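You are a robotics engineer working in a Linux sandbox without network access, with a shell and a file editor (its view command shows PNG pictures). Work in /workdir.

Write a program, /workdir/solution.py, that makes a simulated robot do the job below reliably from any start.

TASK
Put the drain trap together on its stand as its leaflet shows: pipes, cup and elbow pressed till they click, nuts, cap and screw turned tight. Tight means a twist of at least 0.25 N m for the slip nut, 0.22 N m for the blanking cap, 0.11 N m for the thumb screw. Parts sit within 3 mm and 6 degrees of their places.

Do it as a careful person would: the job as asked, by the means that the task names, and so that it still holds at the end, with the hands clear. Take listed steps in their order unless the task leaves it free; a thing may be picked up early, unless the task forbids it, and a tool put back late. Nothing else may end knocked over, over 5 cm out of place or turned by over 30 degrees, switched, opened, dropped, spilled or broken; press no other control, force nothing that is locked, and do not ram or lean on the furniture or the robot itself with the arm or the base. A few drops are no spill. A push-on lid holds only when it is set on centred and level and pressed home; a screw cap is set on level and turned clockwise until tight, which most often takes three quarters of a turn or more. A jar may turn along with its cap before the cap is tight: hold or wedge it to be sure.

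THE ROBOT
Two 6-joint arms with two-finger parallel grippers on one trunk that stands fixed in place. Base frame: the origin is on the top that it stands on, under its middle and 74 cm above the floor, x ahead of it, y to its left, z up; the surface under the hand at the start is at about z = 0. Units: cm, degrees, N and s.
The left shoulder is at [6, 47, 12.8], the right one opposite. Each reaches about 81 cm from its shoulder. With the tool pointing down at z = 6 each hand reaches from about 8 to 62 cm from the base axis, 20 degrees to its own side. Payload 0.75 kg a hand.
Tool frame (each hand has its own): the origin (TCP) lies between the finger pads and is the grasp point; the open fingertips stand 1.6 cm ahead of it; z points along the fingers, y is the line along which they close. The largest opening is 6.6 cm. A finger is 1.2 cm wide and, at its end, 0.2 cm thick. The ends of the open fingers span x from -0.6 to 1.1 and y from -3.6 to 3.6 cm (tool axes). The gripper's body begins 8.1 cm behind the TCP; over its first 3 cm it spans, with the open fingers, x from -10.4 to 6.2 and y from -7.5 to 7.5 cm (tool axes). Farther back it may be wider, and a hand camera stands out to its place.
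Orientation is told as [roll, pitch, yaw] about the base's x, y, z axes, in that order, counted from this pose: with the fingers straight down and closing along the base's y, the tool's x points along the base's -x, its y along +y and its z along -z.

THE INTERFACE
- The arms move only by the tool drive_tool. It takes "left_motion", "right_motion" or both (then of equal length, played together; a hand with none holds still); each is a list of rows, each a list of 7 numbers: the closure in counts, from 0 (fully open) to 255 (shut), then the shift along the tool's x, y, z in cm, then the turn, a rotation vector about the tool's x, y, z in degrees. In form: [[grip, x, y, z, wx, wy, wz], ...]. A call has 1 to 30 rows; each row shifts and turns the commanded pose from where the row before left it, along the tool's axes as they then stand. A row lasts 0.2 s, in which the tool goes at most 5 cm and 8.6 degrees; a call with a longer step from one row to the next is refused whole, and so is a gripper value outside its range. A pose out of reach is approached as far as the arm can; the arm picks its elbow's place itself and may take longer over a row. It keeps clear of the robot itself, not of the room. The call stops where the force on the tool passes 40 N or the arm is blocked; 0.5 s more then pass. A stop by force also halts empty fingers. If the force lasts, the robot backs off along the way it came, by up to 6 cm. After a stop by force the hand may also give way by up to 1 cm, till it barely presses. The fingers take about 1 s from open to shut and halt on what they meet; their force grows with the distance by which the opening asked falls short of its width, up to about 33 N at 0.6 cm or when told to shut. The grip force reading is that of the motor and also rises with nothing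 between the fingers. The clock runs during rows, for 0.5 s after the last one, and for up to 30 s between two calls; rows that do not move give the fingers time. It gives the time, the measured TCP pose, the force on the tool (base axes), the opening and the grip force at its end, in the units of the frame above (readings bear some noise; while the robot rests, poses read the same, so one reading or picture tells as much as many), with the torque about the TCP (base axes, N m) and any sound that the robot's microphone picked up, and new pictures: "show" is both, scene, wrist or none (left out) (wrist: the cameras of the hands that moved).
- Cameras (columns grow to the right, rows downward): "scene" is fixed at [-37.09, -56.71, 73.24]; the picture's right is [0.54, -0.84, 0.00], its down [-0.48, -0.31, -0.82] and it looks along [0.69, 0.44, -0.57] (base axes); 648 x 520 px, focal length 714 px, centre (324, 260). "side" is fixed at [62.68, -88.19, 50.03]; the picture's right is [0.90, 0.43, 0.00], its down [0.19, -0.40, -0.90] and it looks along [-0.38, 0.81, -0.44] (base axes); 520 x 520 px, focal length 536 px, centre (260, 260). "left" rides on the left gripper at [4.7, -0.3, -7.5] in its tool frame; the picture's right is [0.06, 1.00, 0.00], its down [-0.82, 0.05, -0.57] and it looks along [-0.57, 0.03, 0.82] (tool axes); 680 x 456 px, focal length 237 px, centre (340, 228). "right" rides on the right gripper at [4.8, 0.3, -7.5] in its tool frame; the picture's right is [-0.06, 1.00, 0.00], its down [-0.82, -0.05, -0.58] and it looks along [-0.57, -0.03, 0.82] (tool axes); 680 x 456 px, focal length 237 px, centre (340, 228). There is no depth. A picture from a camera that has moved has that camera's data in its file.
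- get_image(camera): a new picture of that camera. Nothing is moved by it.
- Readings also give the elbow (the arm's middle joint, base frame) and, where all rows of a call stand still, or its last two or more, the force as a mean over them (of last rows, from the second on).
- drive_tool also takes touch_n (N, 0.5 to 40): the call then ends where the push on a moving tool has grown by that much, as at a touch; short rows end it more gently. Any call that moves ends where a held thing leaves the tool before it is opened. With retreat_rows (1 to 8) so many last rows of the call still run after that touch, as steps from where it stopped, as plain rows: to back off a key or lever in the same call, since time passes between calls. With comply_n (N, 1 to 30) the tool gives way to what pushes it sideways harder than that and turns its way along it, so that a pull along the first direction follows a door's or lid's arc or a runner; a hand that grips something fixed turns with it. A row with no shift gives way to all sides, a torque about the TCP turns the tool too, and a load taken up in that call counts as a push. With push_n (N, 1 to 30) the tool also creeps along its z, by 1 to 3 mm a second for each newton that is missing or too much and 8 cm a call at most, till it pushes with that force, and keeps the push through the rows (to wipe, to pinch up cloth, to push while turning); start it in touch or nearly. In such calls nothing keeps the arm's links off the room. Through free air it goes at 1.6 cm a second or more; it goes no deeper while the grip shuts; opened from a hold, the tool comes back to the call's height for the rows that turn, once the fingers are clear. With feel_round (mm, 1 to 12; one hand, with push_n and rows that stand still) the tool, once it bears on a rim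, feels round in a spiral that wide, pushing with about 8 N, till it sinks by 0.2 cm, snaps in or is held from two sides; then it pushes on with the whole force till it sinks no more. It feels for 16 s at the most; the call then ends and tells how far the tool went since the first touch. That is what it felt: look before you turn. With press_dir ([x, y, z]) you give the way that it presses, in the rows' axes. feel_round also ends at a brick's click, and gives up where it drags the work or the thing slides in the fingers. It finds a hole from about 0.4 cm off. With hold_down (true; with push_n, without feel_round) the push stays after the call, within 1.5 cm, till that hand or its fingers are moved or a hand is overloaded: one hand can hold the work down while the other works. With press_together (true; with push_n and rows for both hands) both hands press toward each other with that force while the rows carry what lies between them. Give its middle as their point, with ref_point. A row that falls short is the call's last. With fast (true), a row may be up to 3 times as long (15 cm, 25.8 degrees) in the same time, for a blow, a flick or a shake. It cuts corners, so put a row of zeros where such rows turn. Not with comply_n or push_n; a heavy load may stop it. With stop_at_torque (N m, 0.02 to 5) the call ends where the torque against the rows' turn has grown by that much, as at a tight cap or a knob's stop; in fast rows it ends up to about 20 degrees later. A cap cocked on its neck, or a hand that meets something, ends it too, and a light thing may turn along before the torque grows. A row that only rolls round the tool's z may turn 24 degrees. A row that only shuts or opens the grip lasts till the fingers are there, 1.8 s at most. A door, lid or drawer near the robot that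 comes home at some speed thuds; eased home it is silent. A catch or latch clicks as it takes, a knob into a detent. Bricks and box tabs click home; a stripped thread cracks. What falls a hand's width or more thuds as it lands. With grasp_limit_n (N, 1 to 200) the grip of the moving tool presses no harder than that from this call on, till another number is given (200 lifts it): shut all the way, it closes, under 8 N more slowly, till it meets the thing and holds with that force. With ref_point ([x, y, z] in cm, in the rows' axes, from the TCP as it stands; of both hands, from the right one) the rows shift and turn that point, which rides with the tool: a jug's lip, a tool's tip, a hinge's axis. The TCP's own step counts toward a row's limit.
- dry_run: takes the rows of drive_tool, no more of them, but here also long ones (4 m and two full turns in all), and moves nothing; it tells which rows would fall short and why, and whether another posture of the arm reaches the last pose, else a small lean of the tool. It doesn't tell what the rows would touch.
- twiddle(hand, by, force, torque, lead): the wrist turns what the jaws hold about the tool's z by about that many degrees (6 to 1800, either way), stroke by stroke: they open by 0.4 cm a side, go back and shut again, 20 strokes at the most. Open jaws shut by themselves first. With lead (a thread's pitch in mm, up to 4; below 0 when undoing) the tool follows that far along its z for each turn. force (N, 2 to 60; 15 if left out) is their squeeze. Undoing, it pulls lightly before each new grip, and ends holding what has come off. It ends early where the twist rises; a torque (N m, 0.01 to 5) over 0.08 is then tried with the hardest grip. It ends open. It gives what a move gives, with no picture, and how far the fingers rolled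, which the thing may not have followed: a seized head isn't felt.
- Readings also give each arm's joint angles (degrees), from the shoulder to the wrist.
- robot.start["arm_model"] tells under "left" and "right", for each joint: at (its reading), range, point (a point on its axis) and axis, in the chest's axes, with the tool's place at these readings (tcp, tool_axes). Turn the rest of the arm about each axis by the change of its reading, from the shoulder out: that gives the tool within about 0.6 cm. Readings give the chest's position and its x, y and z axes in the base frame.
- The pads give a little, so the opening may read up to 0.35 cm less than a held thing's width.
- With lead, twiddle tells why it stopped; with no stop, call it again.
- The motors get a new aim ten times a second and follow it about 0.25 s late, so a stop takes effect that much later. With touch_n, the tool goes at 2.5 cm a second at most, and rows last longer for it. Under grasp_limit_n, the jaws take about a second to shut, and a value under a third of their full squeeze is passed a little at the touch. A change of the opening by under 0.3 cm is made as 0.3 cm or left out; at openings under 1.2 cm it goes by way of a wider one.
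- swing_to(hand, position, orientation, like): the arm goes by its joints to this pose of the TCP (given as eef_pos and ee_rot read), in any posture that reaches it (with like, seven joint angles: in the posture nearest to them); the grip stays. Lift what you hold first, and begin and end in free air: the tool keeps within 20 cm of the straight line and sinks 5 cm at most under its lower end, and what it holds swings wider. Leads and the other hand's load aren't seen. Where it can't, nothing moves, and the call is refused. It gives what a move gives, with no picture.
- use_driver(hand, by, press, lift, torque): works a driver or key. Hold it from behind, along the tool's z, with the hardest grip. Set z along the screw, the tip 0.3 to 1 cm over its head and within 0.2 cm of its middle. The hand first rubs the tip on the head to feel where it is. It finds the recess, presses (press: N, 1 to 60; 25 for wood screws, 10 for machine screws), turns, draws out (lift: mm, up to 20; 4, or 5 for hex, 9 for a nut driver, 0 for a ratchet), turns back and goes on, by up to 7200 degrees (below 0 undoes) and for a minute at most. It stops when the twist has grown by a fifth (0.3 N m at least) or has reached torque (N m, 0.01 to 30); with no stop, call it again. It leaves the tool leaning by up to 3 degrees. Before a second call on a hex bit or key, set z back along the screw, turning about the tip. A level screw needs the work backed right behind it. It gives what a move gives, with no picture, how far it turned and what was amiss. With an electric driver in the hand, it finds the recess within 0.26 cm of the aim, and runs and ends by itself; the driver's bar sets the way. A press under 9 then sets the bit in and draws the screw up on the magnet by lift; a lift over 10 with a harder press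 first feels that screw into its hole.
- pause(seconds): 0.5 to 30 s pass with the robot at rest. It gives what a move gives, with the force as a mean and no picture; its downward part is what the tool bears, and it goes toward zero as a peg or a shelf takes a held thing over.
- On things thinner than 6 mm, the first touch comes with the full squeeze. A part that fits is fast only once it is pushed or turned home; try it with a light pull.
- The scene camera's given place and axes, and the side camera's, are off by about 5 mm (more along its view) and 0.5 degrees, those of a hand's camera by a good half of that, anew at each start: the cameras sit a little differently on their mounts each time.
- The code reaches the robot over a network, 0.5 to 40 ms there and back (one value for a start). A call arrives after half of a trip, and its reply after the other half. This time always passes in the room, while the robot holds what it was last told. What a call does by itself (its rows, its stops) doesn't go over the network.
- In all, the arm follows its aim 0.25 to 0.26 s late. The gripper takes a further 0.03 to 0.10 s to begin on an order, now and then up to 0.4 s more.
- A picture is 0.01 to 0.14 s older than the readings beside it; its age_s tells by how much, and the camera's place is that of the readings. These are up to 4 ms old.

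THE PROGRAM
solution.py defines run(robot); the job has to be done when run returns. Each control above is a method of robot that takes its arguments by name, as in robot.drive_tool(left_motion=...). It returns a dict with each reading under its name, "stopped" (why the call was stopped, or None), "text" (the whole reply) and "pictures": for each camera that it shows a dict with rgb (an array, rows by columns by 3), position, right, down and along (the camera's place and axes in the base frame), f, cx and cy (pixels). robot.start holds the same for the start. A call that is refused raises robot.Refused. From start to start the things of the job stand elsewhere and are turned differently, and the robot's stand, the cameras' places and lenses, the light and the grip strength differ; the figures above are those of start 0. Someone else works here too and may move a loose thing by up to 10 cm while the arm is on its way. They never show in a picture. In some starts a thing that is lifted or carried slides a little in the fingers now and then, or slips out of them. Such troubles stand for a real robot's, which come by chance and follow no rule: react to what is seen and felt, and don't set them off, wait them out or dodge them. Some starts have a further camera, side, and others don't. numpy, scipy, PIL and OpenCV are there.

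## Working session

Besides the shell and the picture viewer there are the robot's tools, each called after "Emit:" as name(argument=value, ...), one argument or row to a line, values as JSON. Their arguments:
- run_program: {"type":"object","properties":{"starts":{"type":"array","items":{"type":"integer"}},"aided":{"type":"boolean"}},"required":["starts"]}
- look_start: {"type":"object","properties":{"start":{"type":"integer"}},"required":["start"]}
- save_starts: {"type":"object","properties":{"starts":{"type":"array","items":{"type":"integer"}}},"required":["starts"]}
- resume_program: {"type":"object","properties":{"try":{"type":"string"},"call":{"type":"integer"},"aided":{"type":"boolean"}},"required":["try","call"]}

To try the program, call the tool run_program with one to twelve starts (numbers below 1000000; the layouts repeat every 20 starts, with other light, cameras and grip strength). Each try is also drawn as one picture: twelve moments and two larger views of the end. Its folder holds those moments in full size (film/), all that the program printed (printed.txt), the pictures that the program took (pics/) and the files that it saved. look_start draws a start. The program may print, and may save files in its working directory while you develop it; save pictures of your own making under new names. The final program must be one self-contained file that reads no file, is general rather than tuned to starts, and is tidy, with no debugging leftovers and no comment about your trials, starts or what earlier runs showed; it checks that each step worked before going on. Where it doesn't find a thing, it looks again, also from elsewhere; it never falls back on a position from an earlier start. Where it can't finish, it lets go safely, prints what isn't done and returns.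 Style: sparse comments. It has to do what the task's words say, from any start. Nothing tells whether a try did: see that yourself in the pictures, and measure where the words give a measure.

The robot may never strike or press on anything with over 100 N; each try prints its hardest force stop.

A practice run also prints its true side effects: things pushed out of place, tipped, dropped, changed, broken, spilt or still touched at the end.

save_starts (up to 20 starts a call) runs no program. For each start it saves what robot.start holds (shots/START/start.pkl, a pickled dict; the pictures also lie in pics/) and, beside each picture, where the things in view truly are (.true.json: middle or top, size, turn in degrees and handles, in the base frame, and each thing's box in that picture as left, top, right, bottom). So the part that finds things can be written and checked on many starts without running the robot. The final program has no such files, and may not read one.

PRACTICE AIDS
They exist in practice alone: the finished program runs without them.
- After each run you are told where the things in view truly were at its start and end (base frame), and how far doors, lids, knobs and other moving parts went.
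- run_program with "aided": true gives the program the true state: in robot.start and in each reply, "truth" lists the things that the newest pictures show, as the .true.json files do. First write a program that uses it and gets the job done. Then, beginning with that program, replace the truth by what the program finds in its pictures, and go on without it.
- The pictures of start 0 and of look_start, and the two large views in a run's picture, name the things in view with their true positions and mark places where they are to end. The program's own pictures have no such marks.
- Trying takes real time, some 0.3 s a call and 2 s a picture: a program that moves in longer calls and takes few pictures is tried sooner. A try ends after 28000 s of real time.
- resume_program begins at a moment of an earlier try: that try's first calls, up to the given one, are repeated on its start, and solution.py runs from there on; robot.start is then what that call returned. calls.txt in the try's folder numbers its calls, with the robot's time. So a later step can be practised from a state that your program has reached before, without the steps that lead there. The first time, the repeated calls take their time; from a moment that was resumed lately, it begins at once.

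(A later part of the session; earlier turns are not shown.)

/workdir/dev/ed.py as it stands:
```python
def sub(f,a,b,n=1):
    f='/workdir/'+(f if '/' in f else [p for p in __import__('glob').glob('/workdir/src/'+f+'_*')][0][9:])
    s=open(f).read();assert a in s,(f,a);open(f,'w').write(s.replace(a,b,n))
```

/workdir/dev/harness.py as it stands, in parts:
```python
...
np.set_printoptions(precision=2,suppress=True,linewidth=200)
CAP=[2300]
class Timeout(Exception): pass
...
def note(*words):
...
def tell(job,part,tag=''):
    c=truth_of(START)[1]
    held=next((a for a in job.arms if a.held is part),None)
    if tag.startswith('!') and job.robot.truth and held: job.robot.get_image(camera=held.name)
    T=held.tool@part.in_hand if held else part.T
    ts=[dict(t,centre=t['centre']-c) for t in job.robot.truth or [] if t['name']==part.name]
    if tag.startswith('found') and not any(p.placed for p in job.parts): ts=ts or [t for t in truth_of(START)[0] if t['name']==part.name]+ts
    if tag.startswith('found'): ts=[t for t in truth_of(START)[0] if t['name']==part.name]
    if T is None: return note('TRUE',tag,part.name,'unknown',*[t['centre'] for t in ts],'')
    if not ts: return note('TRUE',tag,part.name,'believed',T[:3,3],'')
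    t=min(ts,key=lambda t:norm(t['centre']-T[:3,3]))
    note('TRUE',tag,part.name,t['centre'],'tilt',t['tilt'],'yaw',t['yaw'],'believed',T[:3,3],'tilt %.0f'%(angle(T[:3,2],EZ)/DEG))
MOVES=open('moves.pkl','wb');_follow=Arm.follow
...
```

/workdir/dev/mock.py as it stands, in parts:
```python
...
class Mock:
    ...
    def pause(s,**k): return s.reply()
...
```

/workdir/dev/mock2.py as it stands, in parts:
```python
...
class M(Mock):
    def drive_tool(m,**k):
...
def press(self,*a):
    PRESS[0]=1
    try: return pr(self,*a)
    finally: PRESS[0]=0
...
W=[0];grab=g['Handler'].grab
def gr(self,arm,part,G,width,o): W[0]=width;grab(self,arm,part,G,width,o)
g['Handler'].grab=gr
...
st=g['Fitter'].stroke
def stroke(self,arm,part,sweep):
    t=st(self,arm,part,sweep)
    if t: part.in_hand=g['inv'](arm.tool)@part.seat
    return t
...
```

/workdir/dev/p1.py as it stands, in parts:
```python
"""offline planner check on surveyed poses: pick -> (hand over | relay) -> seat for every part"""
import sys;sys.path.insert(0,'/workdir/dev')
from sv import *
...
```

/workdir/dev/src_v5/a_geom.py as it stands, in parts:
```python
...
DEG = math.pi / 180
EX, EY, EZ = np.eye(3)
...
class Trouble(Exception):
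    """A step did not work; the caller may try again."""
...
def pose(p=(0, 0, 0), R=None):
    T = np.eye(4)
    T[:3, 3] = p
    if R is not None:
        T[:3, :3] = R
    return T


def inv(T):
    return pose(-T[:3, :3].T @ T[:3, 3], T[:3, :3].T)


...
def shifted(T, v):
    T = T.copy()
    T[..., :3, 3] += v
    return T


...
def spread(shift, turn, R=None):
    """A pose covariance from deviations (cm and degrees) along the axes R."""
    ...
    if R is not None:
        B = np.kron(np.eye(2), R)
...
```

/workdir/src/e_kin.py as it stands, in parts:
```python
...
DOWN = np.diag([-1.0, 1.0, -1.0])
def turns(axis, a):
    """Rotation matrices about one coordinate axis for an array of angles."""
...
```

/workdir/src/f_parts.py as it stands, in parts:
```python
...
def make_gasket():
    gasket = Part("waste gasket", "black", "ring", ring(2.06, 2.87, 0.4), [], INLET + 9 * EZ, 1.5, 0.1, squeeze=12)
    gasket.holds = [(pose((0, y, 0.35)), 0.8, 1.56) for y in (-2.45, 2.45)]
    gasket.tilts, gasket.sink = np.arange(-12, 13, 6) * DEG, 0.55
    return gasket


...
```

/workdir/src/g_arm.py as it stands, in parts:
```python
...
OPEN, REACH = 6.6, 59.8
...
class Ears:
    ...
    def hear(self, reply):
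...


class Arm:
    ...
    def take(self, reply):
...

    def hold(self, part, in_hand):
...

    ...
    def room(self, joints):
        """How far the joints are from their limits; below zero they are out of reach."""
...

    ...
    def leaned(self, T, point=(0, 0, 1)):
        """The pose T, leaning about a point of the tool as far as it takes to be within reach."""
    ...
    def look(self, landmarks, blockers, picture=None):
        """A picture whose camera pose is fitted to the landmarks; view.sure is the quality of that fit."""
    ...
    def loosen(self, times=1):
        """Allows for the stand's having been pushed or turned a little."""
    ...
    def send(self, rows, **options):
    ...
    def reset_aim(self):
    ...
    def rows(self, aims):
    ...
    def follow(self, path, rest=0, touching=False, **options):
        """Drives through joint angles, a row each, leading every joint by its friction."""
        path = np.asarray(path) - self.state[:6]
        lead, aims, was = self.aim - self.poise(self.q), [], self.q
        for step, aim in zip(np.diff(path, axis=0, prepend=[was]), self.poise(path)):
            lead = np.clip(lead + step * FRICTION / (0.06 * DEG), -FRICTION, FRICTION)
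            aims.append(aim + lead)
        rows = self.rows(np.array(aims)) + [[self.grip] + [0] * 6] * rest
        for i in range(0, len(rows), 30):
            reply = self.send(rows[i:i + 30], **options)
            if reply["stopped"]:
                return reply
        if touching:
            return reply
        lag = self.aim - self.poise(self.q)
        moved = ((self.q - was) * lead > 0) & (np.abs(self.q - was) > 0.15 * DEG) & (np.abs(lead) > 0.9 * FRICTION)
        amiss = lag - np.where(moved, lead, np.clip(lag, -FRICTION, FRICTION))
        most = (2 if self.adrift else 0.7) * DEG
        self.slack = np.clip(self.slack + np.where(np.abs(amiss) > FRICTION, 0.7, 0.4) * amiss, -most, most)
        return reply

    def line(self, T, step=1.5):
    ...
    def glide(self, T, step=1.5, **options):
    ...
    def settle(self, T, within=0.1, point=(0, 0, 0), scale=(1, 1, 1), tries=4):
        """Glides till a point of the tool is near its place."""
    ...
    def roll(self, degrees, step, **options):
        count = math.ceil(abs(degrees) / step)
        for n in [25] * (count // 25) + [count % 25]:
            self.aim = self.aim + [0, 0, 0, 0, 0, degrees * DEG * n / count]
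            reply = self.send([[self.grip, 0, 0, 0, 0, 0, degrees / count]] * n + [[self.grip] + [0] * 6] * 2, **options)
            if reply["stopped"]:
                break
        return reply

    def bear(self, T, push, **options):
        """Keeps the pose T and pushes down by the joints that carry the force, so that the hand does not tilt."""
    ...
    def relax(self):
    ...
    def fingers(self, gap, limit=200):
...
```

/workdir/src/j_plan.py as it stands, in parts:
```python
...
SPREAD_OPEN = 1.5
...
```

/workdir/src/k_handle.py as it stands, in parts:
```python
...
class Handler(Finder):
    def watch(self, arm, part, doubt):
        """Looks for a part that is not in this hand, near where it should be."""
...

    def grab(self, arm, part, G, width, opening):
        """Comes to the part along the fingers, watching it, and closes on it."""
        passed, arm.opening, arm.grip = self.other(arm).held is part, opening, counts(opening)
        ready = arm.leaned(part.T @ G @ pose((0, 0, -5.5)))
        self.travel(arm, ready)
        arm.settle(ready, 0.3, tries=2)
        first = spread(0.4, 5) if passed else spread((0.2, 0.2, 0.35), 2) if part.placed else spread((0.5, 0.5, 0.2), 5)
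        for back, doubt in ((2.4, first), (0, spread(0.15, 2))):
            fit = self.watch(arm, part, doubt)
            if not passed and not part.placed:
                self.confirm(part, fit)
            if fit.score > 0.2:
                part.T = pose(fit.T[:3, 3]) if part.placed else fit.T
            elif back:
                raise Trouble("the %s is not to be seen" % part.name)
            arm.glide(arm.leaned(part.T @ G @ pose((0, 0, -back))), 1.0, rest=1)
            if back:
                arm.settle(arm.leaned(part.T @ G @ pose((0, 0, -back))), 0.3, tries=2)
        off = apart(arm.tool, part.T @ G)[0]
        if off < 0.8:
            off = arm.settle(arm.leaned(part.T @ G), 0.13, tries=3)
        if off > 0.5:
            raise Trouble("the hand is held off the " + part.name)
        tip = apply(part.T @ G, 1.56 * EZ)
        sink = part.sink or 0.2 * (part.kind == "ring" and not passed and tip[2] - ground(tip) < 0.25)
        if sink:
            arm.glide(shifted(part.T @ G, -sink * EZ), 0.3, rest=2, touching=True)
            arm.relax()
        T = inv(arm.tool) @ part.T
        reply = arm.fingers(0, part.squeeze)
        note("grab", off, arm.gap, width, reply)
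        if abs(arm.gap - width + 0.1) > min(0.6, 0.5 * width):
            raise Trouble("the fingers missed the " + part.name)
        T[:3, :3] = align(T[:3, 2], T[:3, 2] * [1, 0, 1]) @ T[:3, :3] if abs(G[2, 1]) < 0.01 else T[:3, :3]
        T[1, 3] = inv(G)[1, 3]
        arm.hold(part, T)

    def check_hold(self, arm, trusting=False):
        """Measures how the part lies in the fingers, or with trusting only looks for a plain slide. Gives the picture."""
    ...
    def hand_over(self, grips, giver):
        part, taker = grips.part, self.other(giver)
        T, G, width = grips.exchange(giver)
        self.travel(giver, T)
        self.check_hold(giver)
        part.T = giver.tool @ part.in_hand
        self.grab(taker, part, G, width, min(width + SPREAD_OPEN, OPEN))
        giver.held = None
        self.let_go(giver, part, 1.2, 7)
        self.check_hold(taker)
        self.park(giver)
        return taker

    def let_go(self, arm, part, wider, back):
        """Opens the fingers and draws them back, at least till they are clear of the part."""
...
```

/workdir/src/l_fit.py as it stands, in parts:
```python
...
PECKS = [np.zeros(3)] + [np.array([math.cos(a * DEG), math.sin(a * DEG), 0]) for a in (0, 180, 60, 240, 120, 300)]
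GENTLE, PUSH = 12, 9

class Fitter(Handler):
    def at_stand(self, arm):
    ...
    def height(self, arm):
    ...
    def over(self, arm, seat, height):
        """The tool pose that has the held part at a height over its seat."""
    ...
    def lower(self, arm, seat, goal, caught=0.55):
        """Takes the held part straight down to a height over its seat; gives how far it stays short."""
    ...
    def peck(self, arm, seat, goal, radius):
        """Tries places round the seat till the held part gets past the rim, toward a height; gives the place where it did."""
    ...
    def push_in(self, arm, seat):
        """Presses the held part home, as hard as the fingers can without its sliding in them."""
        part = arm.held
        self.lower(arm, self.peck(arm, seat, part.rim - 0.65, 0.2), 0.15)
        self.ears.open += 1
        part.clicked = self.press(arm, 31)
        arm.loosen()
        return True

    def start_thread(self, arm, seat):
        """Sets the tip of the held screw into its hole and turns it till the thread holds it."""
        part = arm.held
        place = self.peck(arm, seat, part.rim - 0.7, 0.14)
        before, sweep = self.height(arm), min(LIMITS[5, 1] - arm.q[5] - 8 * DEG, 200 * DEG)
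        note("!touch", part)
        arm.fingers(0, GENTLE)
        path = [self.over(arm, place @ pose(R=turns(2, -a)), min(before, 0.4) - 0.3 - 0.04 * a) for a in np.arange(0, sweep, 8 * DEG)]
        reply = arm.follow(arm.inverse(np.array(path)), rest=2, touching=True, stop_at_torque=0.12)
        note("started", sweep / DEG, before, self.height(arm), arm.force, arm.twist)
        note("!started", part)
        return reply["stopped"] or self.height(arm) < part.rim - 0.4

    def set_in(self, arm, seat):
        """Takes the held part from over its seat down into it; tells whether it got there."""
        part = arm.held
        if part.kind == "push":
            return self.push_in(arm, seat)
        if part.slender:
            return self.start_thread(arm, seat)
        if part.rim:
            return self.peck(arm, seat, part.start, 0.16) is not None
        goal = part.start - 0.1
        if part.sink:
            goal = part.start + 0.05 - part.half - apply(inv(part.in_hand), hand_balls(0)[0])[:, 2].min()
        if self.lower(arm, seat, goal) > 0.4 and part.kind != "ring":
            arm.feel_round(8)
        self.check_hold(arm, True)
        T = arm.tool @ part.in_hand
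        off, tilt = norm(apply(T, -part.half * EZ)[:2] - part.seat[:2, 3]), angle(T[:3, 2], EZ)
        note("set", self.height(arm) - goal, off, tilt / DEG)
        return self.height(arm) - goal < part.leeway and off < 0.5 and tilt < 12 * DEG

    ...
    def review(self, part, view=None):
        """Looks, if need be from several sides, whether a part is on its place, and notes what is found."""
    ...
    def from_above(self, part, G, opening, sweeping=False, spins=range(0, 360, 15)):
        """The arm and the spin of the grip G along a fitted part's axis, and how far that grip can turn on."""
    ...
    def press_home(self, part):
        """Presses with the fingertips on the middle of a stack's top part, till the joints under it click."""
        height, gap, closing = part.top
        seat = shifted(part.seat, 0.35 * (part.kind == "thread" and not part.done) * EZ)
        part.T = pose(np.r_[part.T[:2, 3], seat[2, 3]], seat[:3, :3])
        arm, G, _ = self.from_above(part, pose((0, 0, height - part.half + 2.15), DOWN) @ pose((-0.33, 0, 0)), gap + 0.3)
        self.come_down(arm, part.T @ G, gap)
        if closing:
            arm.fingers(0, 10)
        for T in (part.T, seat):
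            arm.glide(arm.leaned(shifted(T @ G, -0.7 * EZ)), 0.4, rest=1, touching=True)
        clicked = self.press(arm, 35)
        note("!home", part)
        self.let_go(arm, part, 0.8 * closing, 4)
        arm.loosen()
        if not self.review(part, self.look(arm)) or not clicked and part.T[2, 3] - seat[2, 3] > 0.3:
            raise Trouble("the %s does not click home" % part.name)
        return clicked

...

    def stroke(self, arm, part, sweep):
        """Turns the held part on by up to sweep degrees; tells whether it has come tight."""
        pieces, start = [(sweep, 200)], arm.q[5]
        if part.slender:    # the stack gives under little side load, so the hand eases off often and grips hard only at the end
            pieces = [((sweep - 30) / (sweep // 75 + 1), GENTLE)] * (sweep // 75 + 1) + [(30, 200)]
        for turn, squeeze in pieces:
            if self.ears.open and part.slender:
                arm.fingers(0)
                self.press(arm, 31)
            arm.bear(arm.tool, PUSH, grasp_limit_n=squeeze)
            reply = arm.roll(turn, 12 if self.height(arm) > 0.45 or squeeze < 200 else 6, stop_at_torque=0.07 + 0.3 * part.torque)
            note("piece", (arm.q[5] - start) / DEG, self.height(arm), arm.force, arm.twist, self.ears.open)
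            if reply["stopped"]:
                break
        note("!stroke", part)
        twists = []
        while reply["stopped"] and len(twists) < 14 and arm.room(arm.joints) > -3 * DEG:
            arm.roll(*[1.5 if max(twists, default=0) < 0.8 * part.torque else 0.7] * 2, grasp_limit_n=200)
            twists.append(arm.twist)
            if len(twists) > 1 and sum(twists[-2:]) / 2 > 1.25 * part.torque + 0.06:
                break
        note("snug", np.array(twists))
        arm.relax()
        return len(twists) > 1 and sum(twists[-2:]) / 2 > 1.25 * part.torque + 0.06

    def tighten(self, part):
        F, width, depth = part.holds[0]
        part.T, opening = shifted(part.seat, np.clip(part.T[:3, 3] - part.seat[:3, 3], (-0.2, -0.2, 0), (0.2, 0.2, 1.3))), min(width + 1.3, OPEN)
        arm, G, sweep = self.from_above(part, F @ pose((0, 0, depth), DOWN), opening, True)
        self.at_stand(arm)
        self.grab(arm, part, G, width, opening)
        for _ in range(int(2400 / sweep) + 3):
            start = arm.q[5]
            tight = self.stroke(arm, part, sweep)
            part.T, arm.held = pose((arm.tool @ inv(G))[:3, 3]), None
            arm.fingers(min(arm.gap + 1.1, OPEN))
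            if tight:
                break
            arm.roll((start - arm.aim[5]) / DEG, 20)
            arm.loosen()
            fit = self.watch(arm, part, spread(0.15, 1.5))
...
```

View /workdir/v/s.png

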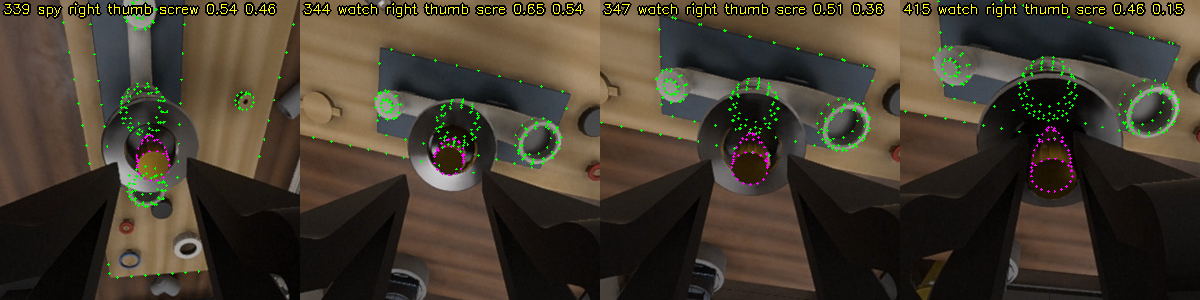

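```bash
cd /workdir; cp -r src dev/src_v6; cat > /tmp/e3.py <<'E'
import sys;sys.path.insert(0,'/workdir/dev')
from ed import *
s=open('/workdir/src/l_fit.py').read()
a=s.index('    def start_thread');b=s.index('    def set_in')
s=s[:a]+'''    def start_thread(self, arm, seat):
        """Sets the tip of the held screw into its hole. Where it stands on the rim, turning it lets it slide in."""
        place, way = self.peck(arm, seat, arm.held.rim - 0.7, 0.14), 1 if arm.q[5] < 0.5 else -1
        arm.fingers(0, GENTLE)
        touch = self.lower(arm, place, 0.1) + 0.1
        note("!touch", arm.held)
        for turn in np.arange(1, 6) * 32 * DEG:
            if self.height(arm) < max(min(touch - 0.25, 0.42), 0.3):
                break
            arm.glide(self.over(arm, place @ pose(R=turns(2, -way * turn)), 0.1), rest=1, touching=True)
            note("wiggle", touch, self.height(arm), arm.force)
        arm.fingers(0)
        self.check_hold(arm, True)
        return self.height(arm) < 0.5

'''+s[b:]
a=s.index('    def stroke')
s=s[:a]+'''    def stroke(self, arm, part, sweep):
        """Turns the held part on by up to sweep degrees; tells whether it has come tight."""
        pieces, start = [(sweep, 200, PUSH)], arm.q[5]
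        if part.slender:    # the cup gives under little side load, so the hand eases off often and grips hard only at the end
            pieces = [((sweep - 30) / (sweep // 75 + 1), GENTLE, PUSH)] * (sweep // 75 + 1) + [(30, 200, 4)]
        for turn, squeeze, push in pieces:
            arm.bear(arm.tool, push, grasp_limit_n=squeeze)
            reply = arm.roll(turn, 12 if self.height(arm) > 0.45 or squeeze < 200 else 6, stop_at_torque=0.05 + 0.35 * part.torque)
            note("piece", (arm.q[5] - start) / DEG, self.height(arm), arm.force, arm.twist, self.ears.open)
            if reply["stopped"] or self.ears.open or part.slender and self.height(arm) < -0.6:
                break
        note("!stroke", part)
        tight = not self.ears.open and (reply["stopped"] or arm.twist > 0.8 * part.torque) and self.snug(arm, part)
        arm.relax()
        return tight

    def snug(self, arm, part):
        """Turns on in small steps with the hardest grip, till the twist is well over what the part needs."""
        twists, count, need = [], 4 if part.slender else 2, WRIST_FRICTION + part.torque
        while len(twists) < 14 and arm.room(arm.joints) > -3 * DEG and not self.ears.open:
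            arm.roll(*[1.5 if part.slender or max(twists, default=0) < 0.8 * part.torque else 0.7] * 2, grasp_limit_n=200)
            twists.append(arm.twist)
            if sum(twists[-count:]) / count > need + 0.25 * part.torque + 0.01:
                break
        note("snug", np.array(twists))
        return np.convolve(twists + [0], np.ones(count + 1) / (count + 1)).max() > need or sum(twists[-count:]) / count > need + 0.25 * part.torque

    def tighten(self, part):
        F, width, depth = part.holds[0]
        play, rise, squeeze = (0.07, 0.25, GENTLE) if part.slender else (0.2, 1.3, 200)
        part.T, opening = shifted(part.seat, np.clip(part.T[:3, 3] - part.seat[:3, 3], (-play, -play, 0), (play, play, rise))), min(width + 1.3, OPEN)
        arm, G, sweep = self.from_above(part, F @ pose((0, 0, depth + 0.35 * part.slender), DOWN), opening, True)
        self.at_stand(arm)
        self.grab(arm, part, G, width, opening, squeeze)
        for _ in range(int((1000 if part.slender else 2400) / sweep) + 3):
            start = arm.q[5]
            tight = self.stroke(arm, part, sweep)
            part.T, arm.held = pose((arm.tool @ inv(G))[:3, 3]), None
            arm.fingers(min(arm.gap + 1.1, OPEN))
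            if tight or self.ears.open:
                break
            part.T = shifted(part.seat, 0.1 * EZ) if part.slender else part.T
            arm.roll((start - arm.aim[5]) / DEG, 20)
            arm.loosen()
            fit = self.watch(arm, part, spread(0.07, 0.5) if part.slender else spread(0.15, 1.5))
            if fit.score > 0.2:
                part.T = pose(fit.T[:3, 3])
            note("turning", part)
            arm.settle(arm.leaned(part.T @ G), 0.15 - 0.05 * part.slender, tries=3)
            arm.relax()
            arm.fingers(0, squeeze)
            if abs(arm.gap - width) > 0.6:
                raise Trouble("the fingers missed the " + part.name)
            arm.hold(part, inv(arm.tool) @ part.T)
        self.let_go(arm, part, 0, part.lift + 1)
        arm.loosen()
        seated = self.review(part, self.look(arm))
        note("tight", part)
        if not tight or not seated or part.T[2, 3] - part.seat[2, 3] > 0.45 + 0.25 * part.slender:
            raise Trouble("the %s does not come down tight" % part.name)
'''
s=s.replace("GENTLE, PUSH = 12, 9","GENTLE, PUSH, WRIST_FRICTION = 12, 9, 0.04")
s=s.replace("clicked = self.press(arm, 35)","clicked = self.press(arm, 31)")
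open('/workdir/src/l_fit.py','w').write(s)
sub('k','''    def grab(self, arm, part, G, width, opening):''','''    def grab(self, arm, part, G, width, opening, squeeze):''')
sub('k','''        first = spread(0.4, 5) if passed else spread((0.2, 0.2, 0.35), 2) if part.placed else spread((0.5, 0.5, 0.2), 5)
        for back, doubt in ((2.4, first), (0, spread(0.15, 2))):
            fit = self.watch(arm, part, doubt)''','''        first = spread(0.4, 5) if passed else spread((0.2, 0.2, 0.35), 2) if part.placed else spread((0.5, 0.5, 0.2), 5)
        for back, doubt in ((2.4, first), (0, spread(0.15, 2))):
            fit = self.watch(arm, part, doubt * (0.15 if part.placed and part.slender else 1))''')
sub('k','''            elif back:
                raise''','''            elif back and not (part.placed and part.slender):
                raise''')
sub('k','reply = arm.fingers(0, part.squeeze)','reply = arm.fingers(0, squeeze)')
sub('k','''        T = inv(arm.tool) @ part.T
        reply''','''        if sink or part.placed:
            arm.relax()
        T = inv(arm.tool) @ part.T
        reply''')
sub('k','''rest=2, touching=True)
            arm.relax()
''','''rest=2, touching=True)
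''')
sub('k','self.grab(arm, part, G, width, opening)','self.grab(arm, part, G, width, opening, part.squeeze)')
sub('k','self.grab(taker, part, G, width, min(width + SPREAD_OPEN, OPEN))','self.grab(taker, part, G, width, min(width + SPREAD_OPEN, OPEN), part.squeeze)')
sub('f','INLET + 9 * EZ, 1.5, 0.1, squeeze=12','INLET + 9 * EZ, 1.5, 0.3, squeeze=12')
sub('m','> 10:','> 12:')
E
python3 /tmp/e3.py; sed -i "s/def gr(self,arm,part,G,width,o): W\[0\]=width;grab(self,arm,part,G,width,o)/def gr(self,arm,part,G,width,*o): W[0]=width;grab(self,arm,part,G,width,*o)/" dev/mock2.py
sed -i "s/'tilt %.0f'%(angle(T\[:3,2\],EZ)\/DEG))/'tilt %.0f'%(angle(T[:3,2],EZ)\/DEG)+(' yaw %.1f'%(math.atan2(T[1,0],T[0,0])\/DEG) if len(part.spins)==1 else ''))/" dev/harness.py; grep -c "yaw %.1f" dev/harness.py
dev/mk.sh x10; cp solution.py /tmp/sol_x10.py; cd dev; (python3 mock2.py 7) 2>&1 | tail -8 & (python3 mock2.py 2 0.5) 2>&1 | tail -8; wait; grep "step done" /tmp/mock7/log.txt | tail -1; grep "step done" /tmp/mock2/log.txt | tail -1
cat > /workdir/solution.py <<'E'
import os,time
def run(robot):
    a=os.popen('date +%T').read().strip()
    for _ in range(2): robot.pause(seconds=20)
    print(a,os.popen('date +%T').read().strip())
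E
```

```text
1
calls 411
Trouble: the short pipe has slipped out of the fingers.
Trouble: the pipe seal does not lie as it did.
Trouble: the pipe seal has slipped out of the fingers.
Trouble: the slip nut does not lie as it did.
Trouble: the outlet elbow has slipped out of the fingers.
Trouble: the outlet elbow has slipped out of the fingers.
AssertionError
calls 421
== step done strainer dome at t 0 cpu 62
== step done waste cup at t 0 cpu 59
```

Emit:
run_program(
  starts=[1],
  aided=true,
)

```text
start 1: the program ran to its end; ended at 41 s after 2 calls; force stops 0; side effects: none; picture: runs/036_start1/film.png
truly, at the start (base frame, cm): pipe seal middle [28.8, 22.5, 2.1], turned -90.0 degrees; pipe seal middle [28.8, -33.5, 2.1], turned -90.0 degrees; branch washer middle [28.8, -25.5, 2.0], turned -90.0 degrees; waste gasket middle [28.8, 14.5, 2.0], turned -90.0 degrees; waste flange middle [44.6, 0.2, 1.7], turned -168.0 degrees; strainer dome middle [37.2, -20.4, 2.8], turned 83.0 degrees; long pipe middle [53.8, 8.9, 1.5], turned -93.0 degrees; short pipe middle [52.5, -15.2, 1.9], turned 0.0 degrees; slip nut middle [39.5, 26.4, 1.9], turned 143.0 degrees; slip nut middle [49.0, -31.9, 1.9], turned 40.0 degrees; outlet elbow middle [44.7, -41.1, 2.1], turned -172.0 degrees; blanking cap middle [49.6, -21.6, 1.9], turned 12.0 degrees; waste cup middle [53.4, 26.9, 2.4], turned -110.0 degrees; thumb screw middle [36.2, 9.3, 1.8], turned 138.0 degrees; trap stand middle [32.3, -5.5, 5.9], turned -90.0 degrees; trap parts board middle [37.3, -5.5, 1.1], turned -90.0 degrees
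truly, at the end (base frame, cm): pipe seal middle [28.8, 22.5, 2.1], turned -90.0 degrees; pipe seal middle [28.8, -33.5, 2.1], turned -90.0 degrees; branch washer middle [28.8, -25.5, 2.0], turned -90.0 degrees; waste gasket middle [28.8, 14.5, 2.0], turned -90.0 degrees; waste flange middle [44.6, 0.2, 1.7], turned -168.0 degrees; strainer dome middle [37.2, -20.4, 2.8], turned 83.0 degrees; long pipe middle [53.8, 8.9, 1.5], turned -93.0 degrees; short pipe middle [52.5, -15.2, 1.9], turned 0.0 degrees; slip nut middle [39.5, 26.4, 1.9], turned 143.0 degrees; slip nut middle [49.0, -31.9, 1.9], turned 40.0 degrees; outlet elbow middle [44.7, -41.1, 2.1], turned -172.0 degrees; blanking cap middle [49.6, -21.6, 1.9], turned 12.0 degrees; waste cup middle [53.4, 26.9, 2.4], turned -110.0 degrees; thumb screw middle [36.2, 9.3, 1.8], turned 138.0 degrees; trap stand middle [32.3, -5.5, 5.9], turned -90.0 degrees; trap parts board middle [37.3, -5.5, 1.1], turned -90.0 degrees
16:06:01 16:06:45
```

Emit:
run_program(
  starts=[2],
  aided=true,
)

```text
start 2: the program ran to its end; ended at 41 s after 2 calls; force stops 0; side effects: none; picture: runs/037_start2/film.png
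truly, at the start (base frame, cm): pipe seal middle [28.8, 22.5, 2.1], turned -90.0 degrees; pipe seal middle [28.8, -33.5, 2.1], turned -90.0 degrees; branch washer middle [28.8, -25.5, 2.0], turned -90.0 degrees; waste gasket middle [28.8, 14.5, 2.0], turned -90.0 degrees; waste flange middle [44.7, 7.5, 1.7], turned 83.0 degrees; strainer dome middle [47.5, -19.9, 2.8], turned 32.0 degrees; long pipe middle [51.9, 9.9, 2.1], turned 0.0 degrees; short pipe middle [49.0, -27.2, 2.4], turned -11.0 degrees; slip nut middle [42.4, 29.6, 1.6], turned -178.0 degrees; slip nut middle [35.9, -44.5, 1.0], turned 10.0 degrees; outlet elbow middle [44.4, -34.1, 2.6], turned 21.0 degrees; blanking cap middle [52.0, -3.3, 1.4], turned -158.0 degrees; waste cup middle [37.7, 16.0, 3.0], turned 167.0 degrees; thumb screw middle [40.2, -4.2, 1.8], turned -163.0 degrees; trap stand middle [32.3, -5.5, 5.9], turned -90.0 degrees; trap parts board middle [37.3, -5.5, 1.1], turned -90.0 degrees
truly, at the end (base frame, cm): pipe seal middle [28.8, 22.5, 2.1], turned -90.0 degrees; pipe seal middle [28.8, -33.5, 2.1], turned -90.0 degrees; branch washer middle [28.8, -25.5, 2.0], turned -90.0 degrees; waste gasket middle [28.8, 14.5, 2.0], turned -90.0 degrees; waste flange middle [44.7, 7.5, 1.7], turned 83.0 degrees; strainer dome middle [47.5, -19.9, 2.8], turned 32.0 degrees; long pipe middle [51.9, 9.9, 2.1], turned 0.0 degrees; short pipe middle [49.0, -27.2, 2.4], turned -11.0 degrees; slip nut middle [42.4, 29.6, 1.6], turned -178.0 degrees; slip nut middle [35.9, -44.5, 1.0], turned 10.0 degrees; outlet elbow middle [44.4, -34.1, 2.6], turned 21.0 degrees; blanking cap middle [52.0, -3.3, 1.4], turned -158.0 degrees; waste cup middle [37.7, 16.0, 3.0], turned 167.0 degrees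; thumb screw middle [40.2, -4.2, 1.8], turned -163.0 degrees; trap stand middle [32.3, -5.5, 5.9], turned -90.0 degrees; trap parts board middle [37.3, -5.5, 1.1], turned -90.0 degrees
16:07:23 16:08:05
```

```bash
cd /workdir; tail -14 /tmp/mock2/log.txt | cut -c1-200
```

```text
  File "/workdir/solution.py", line 978, in bear
    return self.send(self.rows(np.linspace(self.aim, aim, int(np.abs(aim - self.aim).max() / (0.6 * DEG)) + 2)[1:]), **options)
           ~~~~~~~~~^^^^^^^^^^^^^^^^^^^^^^^^^^^^^^^^^^^^^^^^^^^^^^^^^^^^^^^^^^^^^^^^^^^^^^^^^^^^^^^^^^^^^^^^^^^^^^^^^^^^^^^^^^^
  File "/workdir/solution.py", line 879, in send
    reply = self.robot.drive_tool(**{self.name + "_motion": [[float(v) for v in row] for row in rows]}, **options)
  File "/workdir/solution.py", line 2238, in call
    try: r=getattr(s.r,name)(**k)
           ~~~~~~~~~~~~~~~~~^^^^^
  File "/workdir/dev/mock2.py", line 9, in drive_tool
    r=Mock.drive_tool(m,**k);job=g['JOB'][0]
  File "/workdir/dev/mock.py", line 23, in drive_tool
    assert 1<=len(rows)<=30
           ^^^^^^^^^^^^^^^^
AssertionError
```

```bash
cd /workdir; tail -40 /tmp/mock2/log.txt | head -27 | cut -c1-160 | grep -v "~~~"; grep -n "^LIMITS\|^UPPER\|WRIST =" src/e_kin.py
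```

```text
   #556 t0 drive_tool : 
#557 hold right outlet elbow sure 0.60 score 0.60 n100 [-0.  0.  0.] [-0. -0.  0.] wide 0.60
#557 options inf 4.43 inf
#557 exchange 6.31 10
   #558 t0 drive_tool : 
#559 hold right outlet elbow sure 0.60 score 0.10 n100 [ 0.  0. -0.] [ 0. -0. -0.] wide 0.60
#559 slid [ 0.  0. -0.] [ 0. -0. -0.]
   #560 t0 drive_tool : 
#561 watch left outlet elbow sure 0.60 score 0.60 n100 [ 0. -0.  0.] [0. 0. 0.]
   #562 t0 drive_tool : 
#563 watch left outlet elbow sure 0.60 score 0.60 n100 [ 0. -0.  0.] [0. 0. 0.]
   #564 t0 drive_tool : 
   #565 t0 drive_tool : 
#565 grab 0.00 2.90 3.00 F 0 0
   #566 t0 drive_tool : 
   #567 t0 drive_tool : 
#568 hold left outlet elbow sure 0.60 score 0.60 n100 [0. 0. 0.] [-0. -0.  0.] wide 0.60
   #569 t0 drive_tool : 
#569 options inf 2.37 inf
#569 exchange 4.40 3
   #570 t0 drive_tool : 
   #571 t0 drive_tool : the held thing left the tool
#571 TRUE TROUBLE the outlet elbow has slipped out of the fingers outlet elbow unknown 
solution.py", line 981, in relax
    self.bear(self.tool, 0)
  File "/workdir/solution.py", line 978, in bear
5:UPPER, FORE, WRIST = np.array([5.955, 0, 30.0]), 30.0, 19.98
6:LIMITS = np.array([(-75, 75), (-100, 68), (20, 138), (-170, 170), (-102, 123), (-171, 171)]) * DEG
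```

```bash
cd /workdir; cat > /tmp/e4.py <<'E'
import sys;sys.path.insert(0,'/workdir/dev')
from ed import *
sub('g','''        reply = self.robot.drive_tool(**{self.name + "_motion": [[float(v) for v in row] for row in rows]}, **options)
        self.take(self.ears.hear(reply))
        if reply["stopped"] or "push_n" in options:
            self.reset_aim()
        if self.held and ("left the tool" in reply["text"] or self.gap < 0.4 * self.width):
            part, self.held = self.held, None
            part.T = part.T if part.placed else None
            raise Trouble("the %s has slipped out of the fingers" % part.name)
        return reply
''','''        for i in range(0, len(rows), 30):
            reply = self.robot.drive_tool(**{self.name + "_motion": np.array(rows[i:i + 30], float).tolist()}, **options)
            self.take(self.ears.hear(reply))
            lost = self.held and ("left the tool" in reply["text"] or self.gap < 0.4 * self.width)
            if lost or reply["stopped"] or "push_n" in options:
                self.reset_aim()
                break
        if lost:
            part, self.held = self.held, None
            part.T = part.T if part.placed else None
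            raise Trouble("the %s has slipped out of the fingers" % part.name)
        return reply
''')
sub('g','''        rows = self.rows(np.array(aims)) + [[self.grip] + [0] * 6] * rest
        for i in range(0, len(rows), 30):
            reply = self.send(rows[i:i + 30], **options)
            if reply["stopped"]:
                return reply
        if touching:
''','''        reply = self.send(self.rows(np.array(aims)) + [[self.grip] + [0] * 6] * rest, **options)
        if touching or reply["stopped"]:
''')
sub('g','''        for n in [25] * (count // 25) + [count % 25]:
            self.aim = self.aim + [0, 0, 0, 0, 0, degrees * DEG * n / count]
            reply = self.send([[self.grip, 0, 0, 0, 0, 0, degrees / count]] * n + [[self.grip] + [0] * 6] * 2, **options)
            if reply["stopped"]:
                break
        return reply
''','''        self.aim = self.aim + [0, 0, 0, 0, 0, degrees * DEG]
        return self.send([[self.grip, 0, 0, 0, 0, 0, degrees / count]] * count + [[self.grip] + [0] * 6] * 2, **options)
''')
E
python3 /tmp/e4.py; sed -n '/def roll/,/def bear/p' src/g_arm.py; dev/mk.sh x10; cd dev; (python3 mock2.py 4) 2>&1 | tail -3 & (python3 mock2.py 2 0.5) 2>&1 | tail -3; wait; grep "step done" /tmp/mock4/log.txt | tail -1; grep "step done" /tmp/mock2/log.txt | tail -1
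```

```text
    def roll(self, degrees, step, **options):
        count = math.ceil(abs(degrees) / step)
        self.aim = self.aim + [0, 0, 0, 0, 0, degrees * DEG]
        return self.send([[self.grip, 0, 0, 0, 0, 0, degrees / count]] * count + [[self.grip] + [0] * 6] * 2, **options)

    def bear(self, T, push, **options):
calls 427
Trouble: the thumb screw has slipped out of the fingers.
Trouble: the thumb screw has slipped out of the fingers.
calls 951
== step done strainer dome at t 0 cpu 61
== step done strainer dome at t 0 cpu 112
```

```bash
cd /workdir; sed -i 's/count = math.ceil(abs(degrees) \/ step)/count = max(math.ceil(abs(degrees) \/ step), 1)/' src/g_arm.py; sed -i 's/CAP=\[2300\]/CAP=[2200]/' dev/harness.py; dev/mk.sh x10
```

```text
(no output)
```

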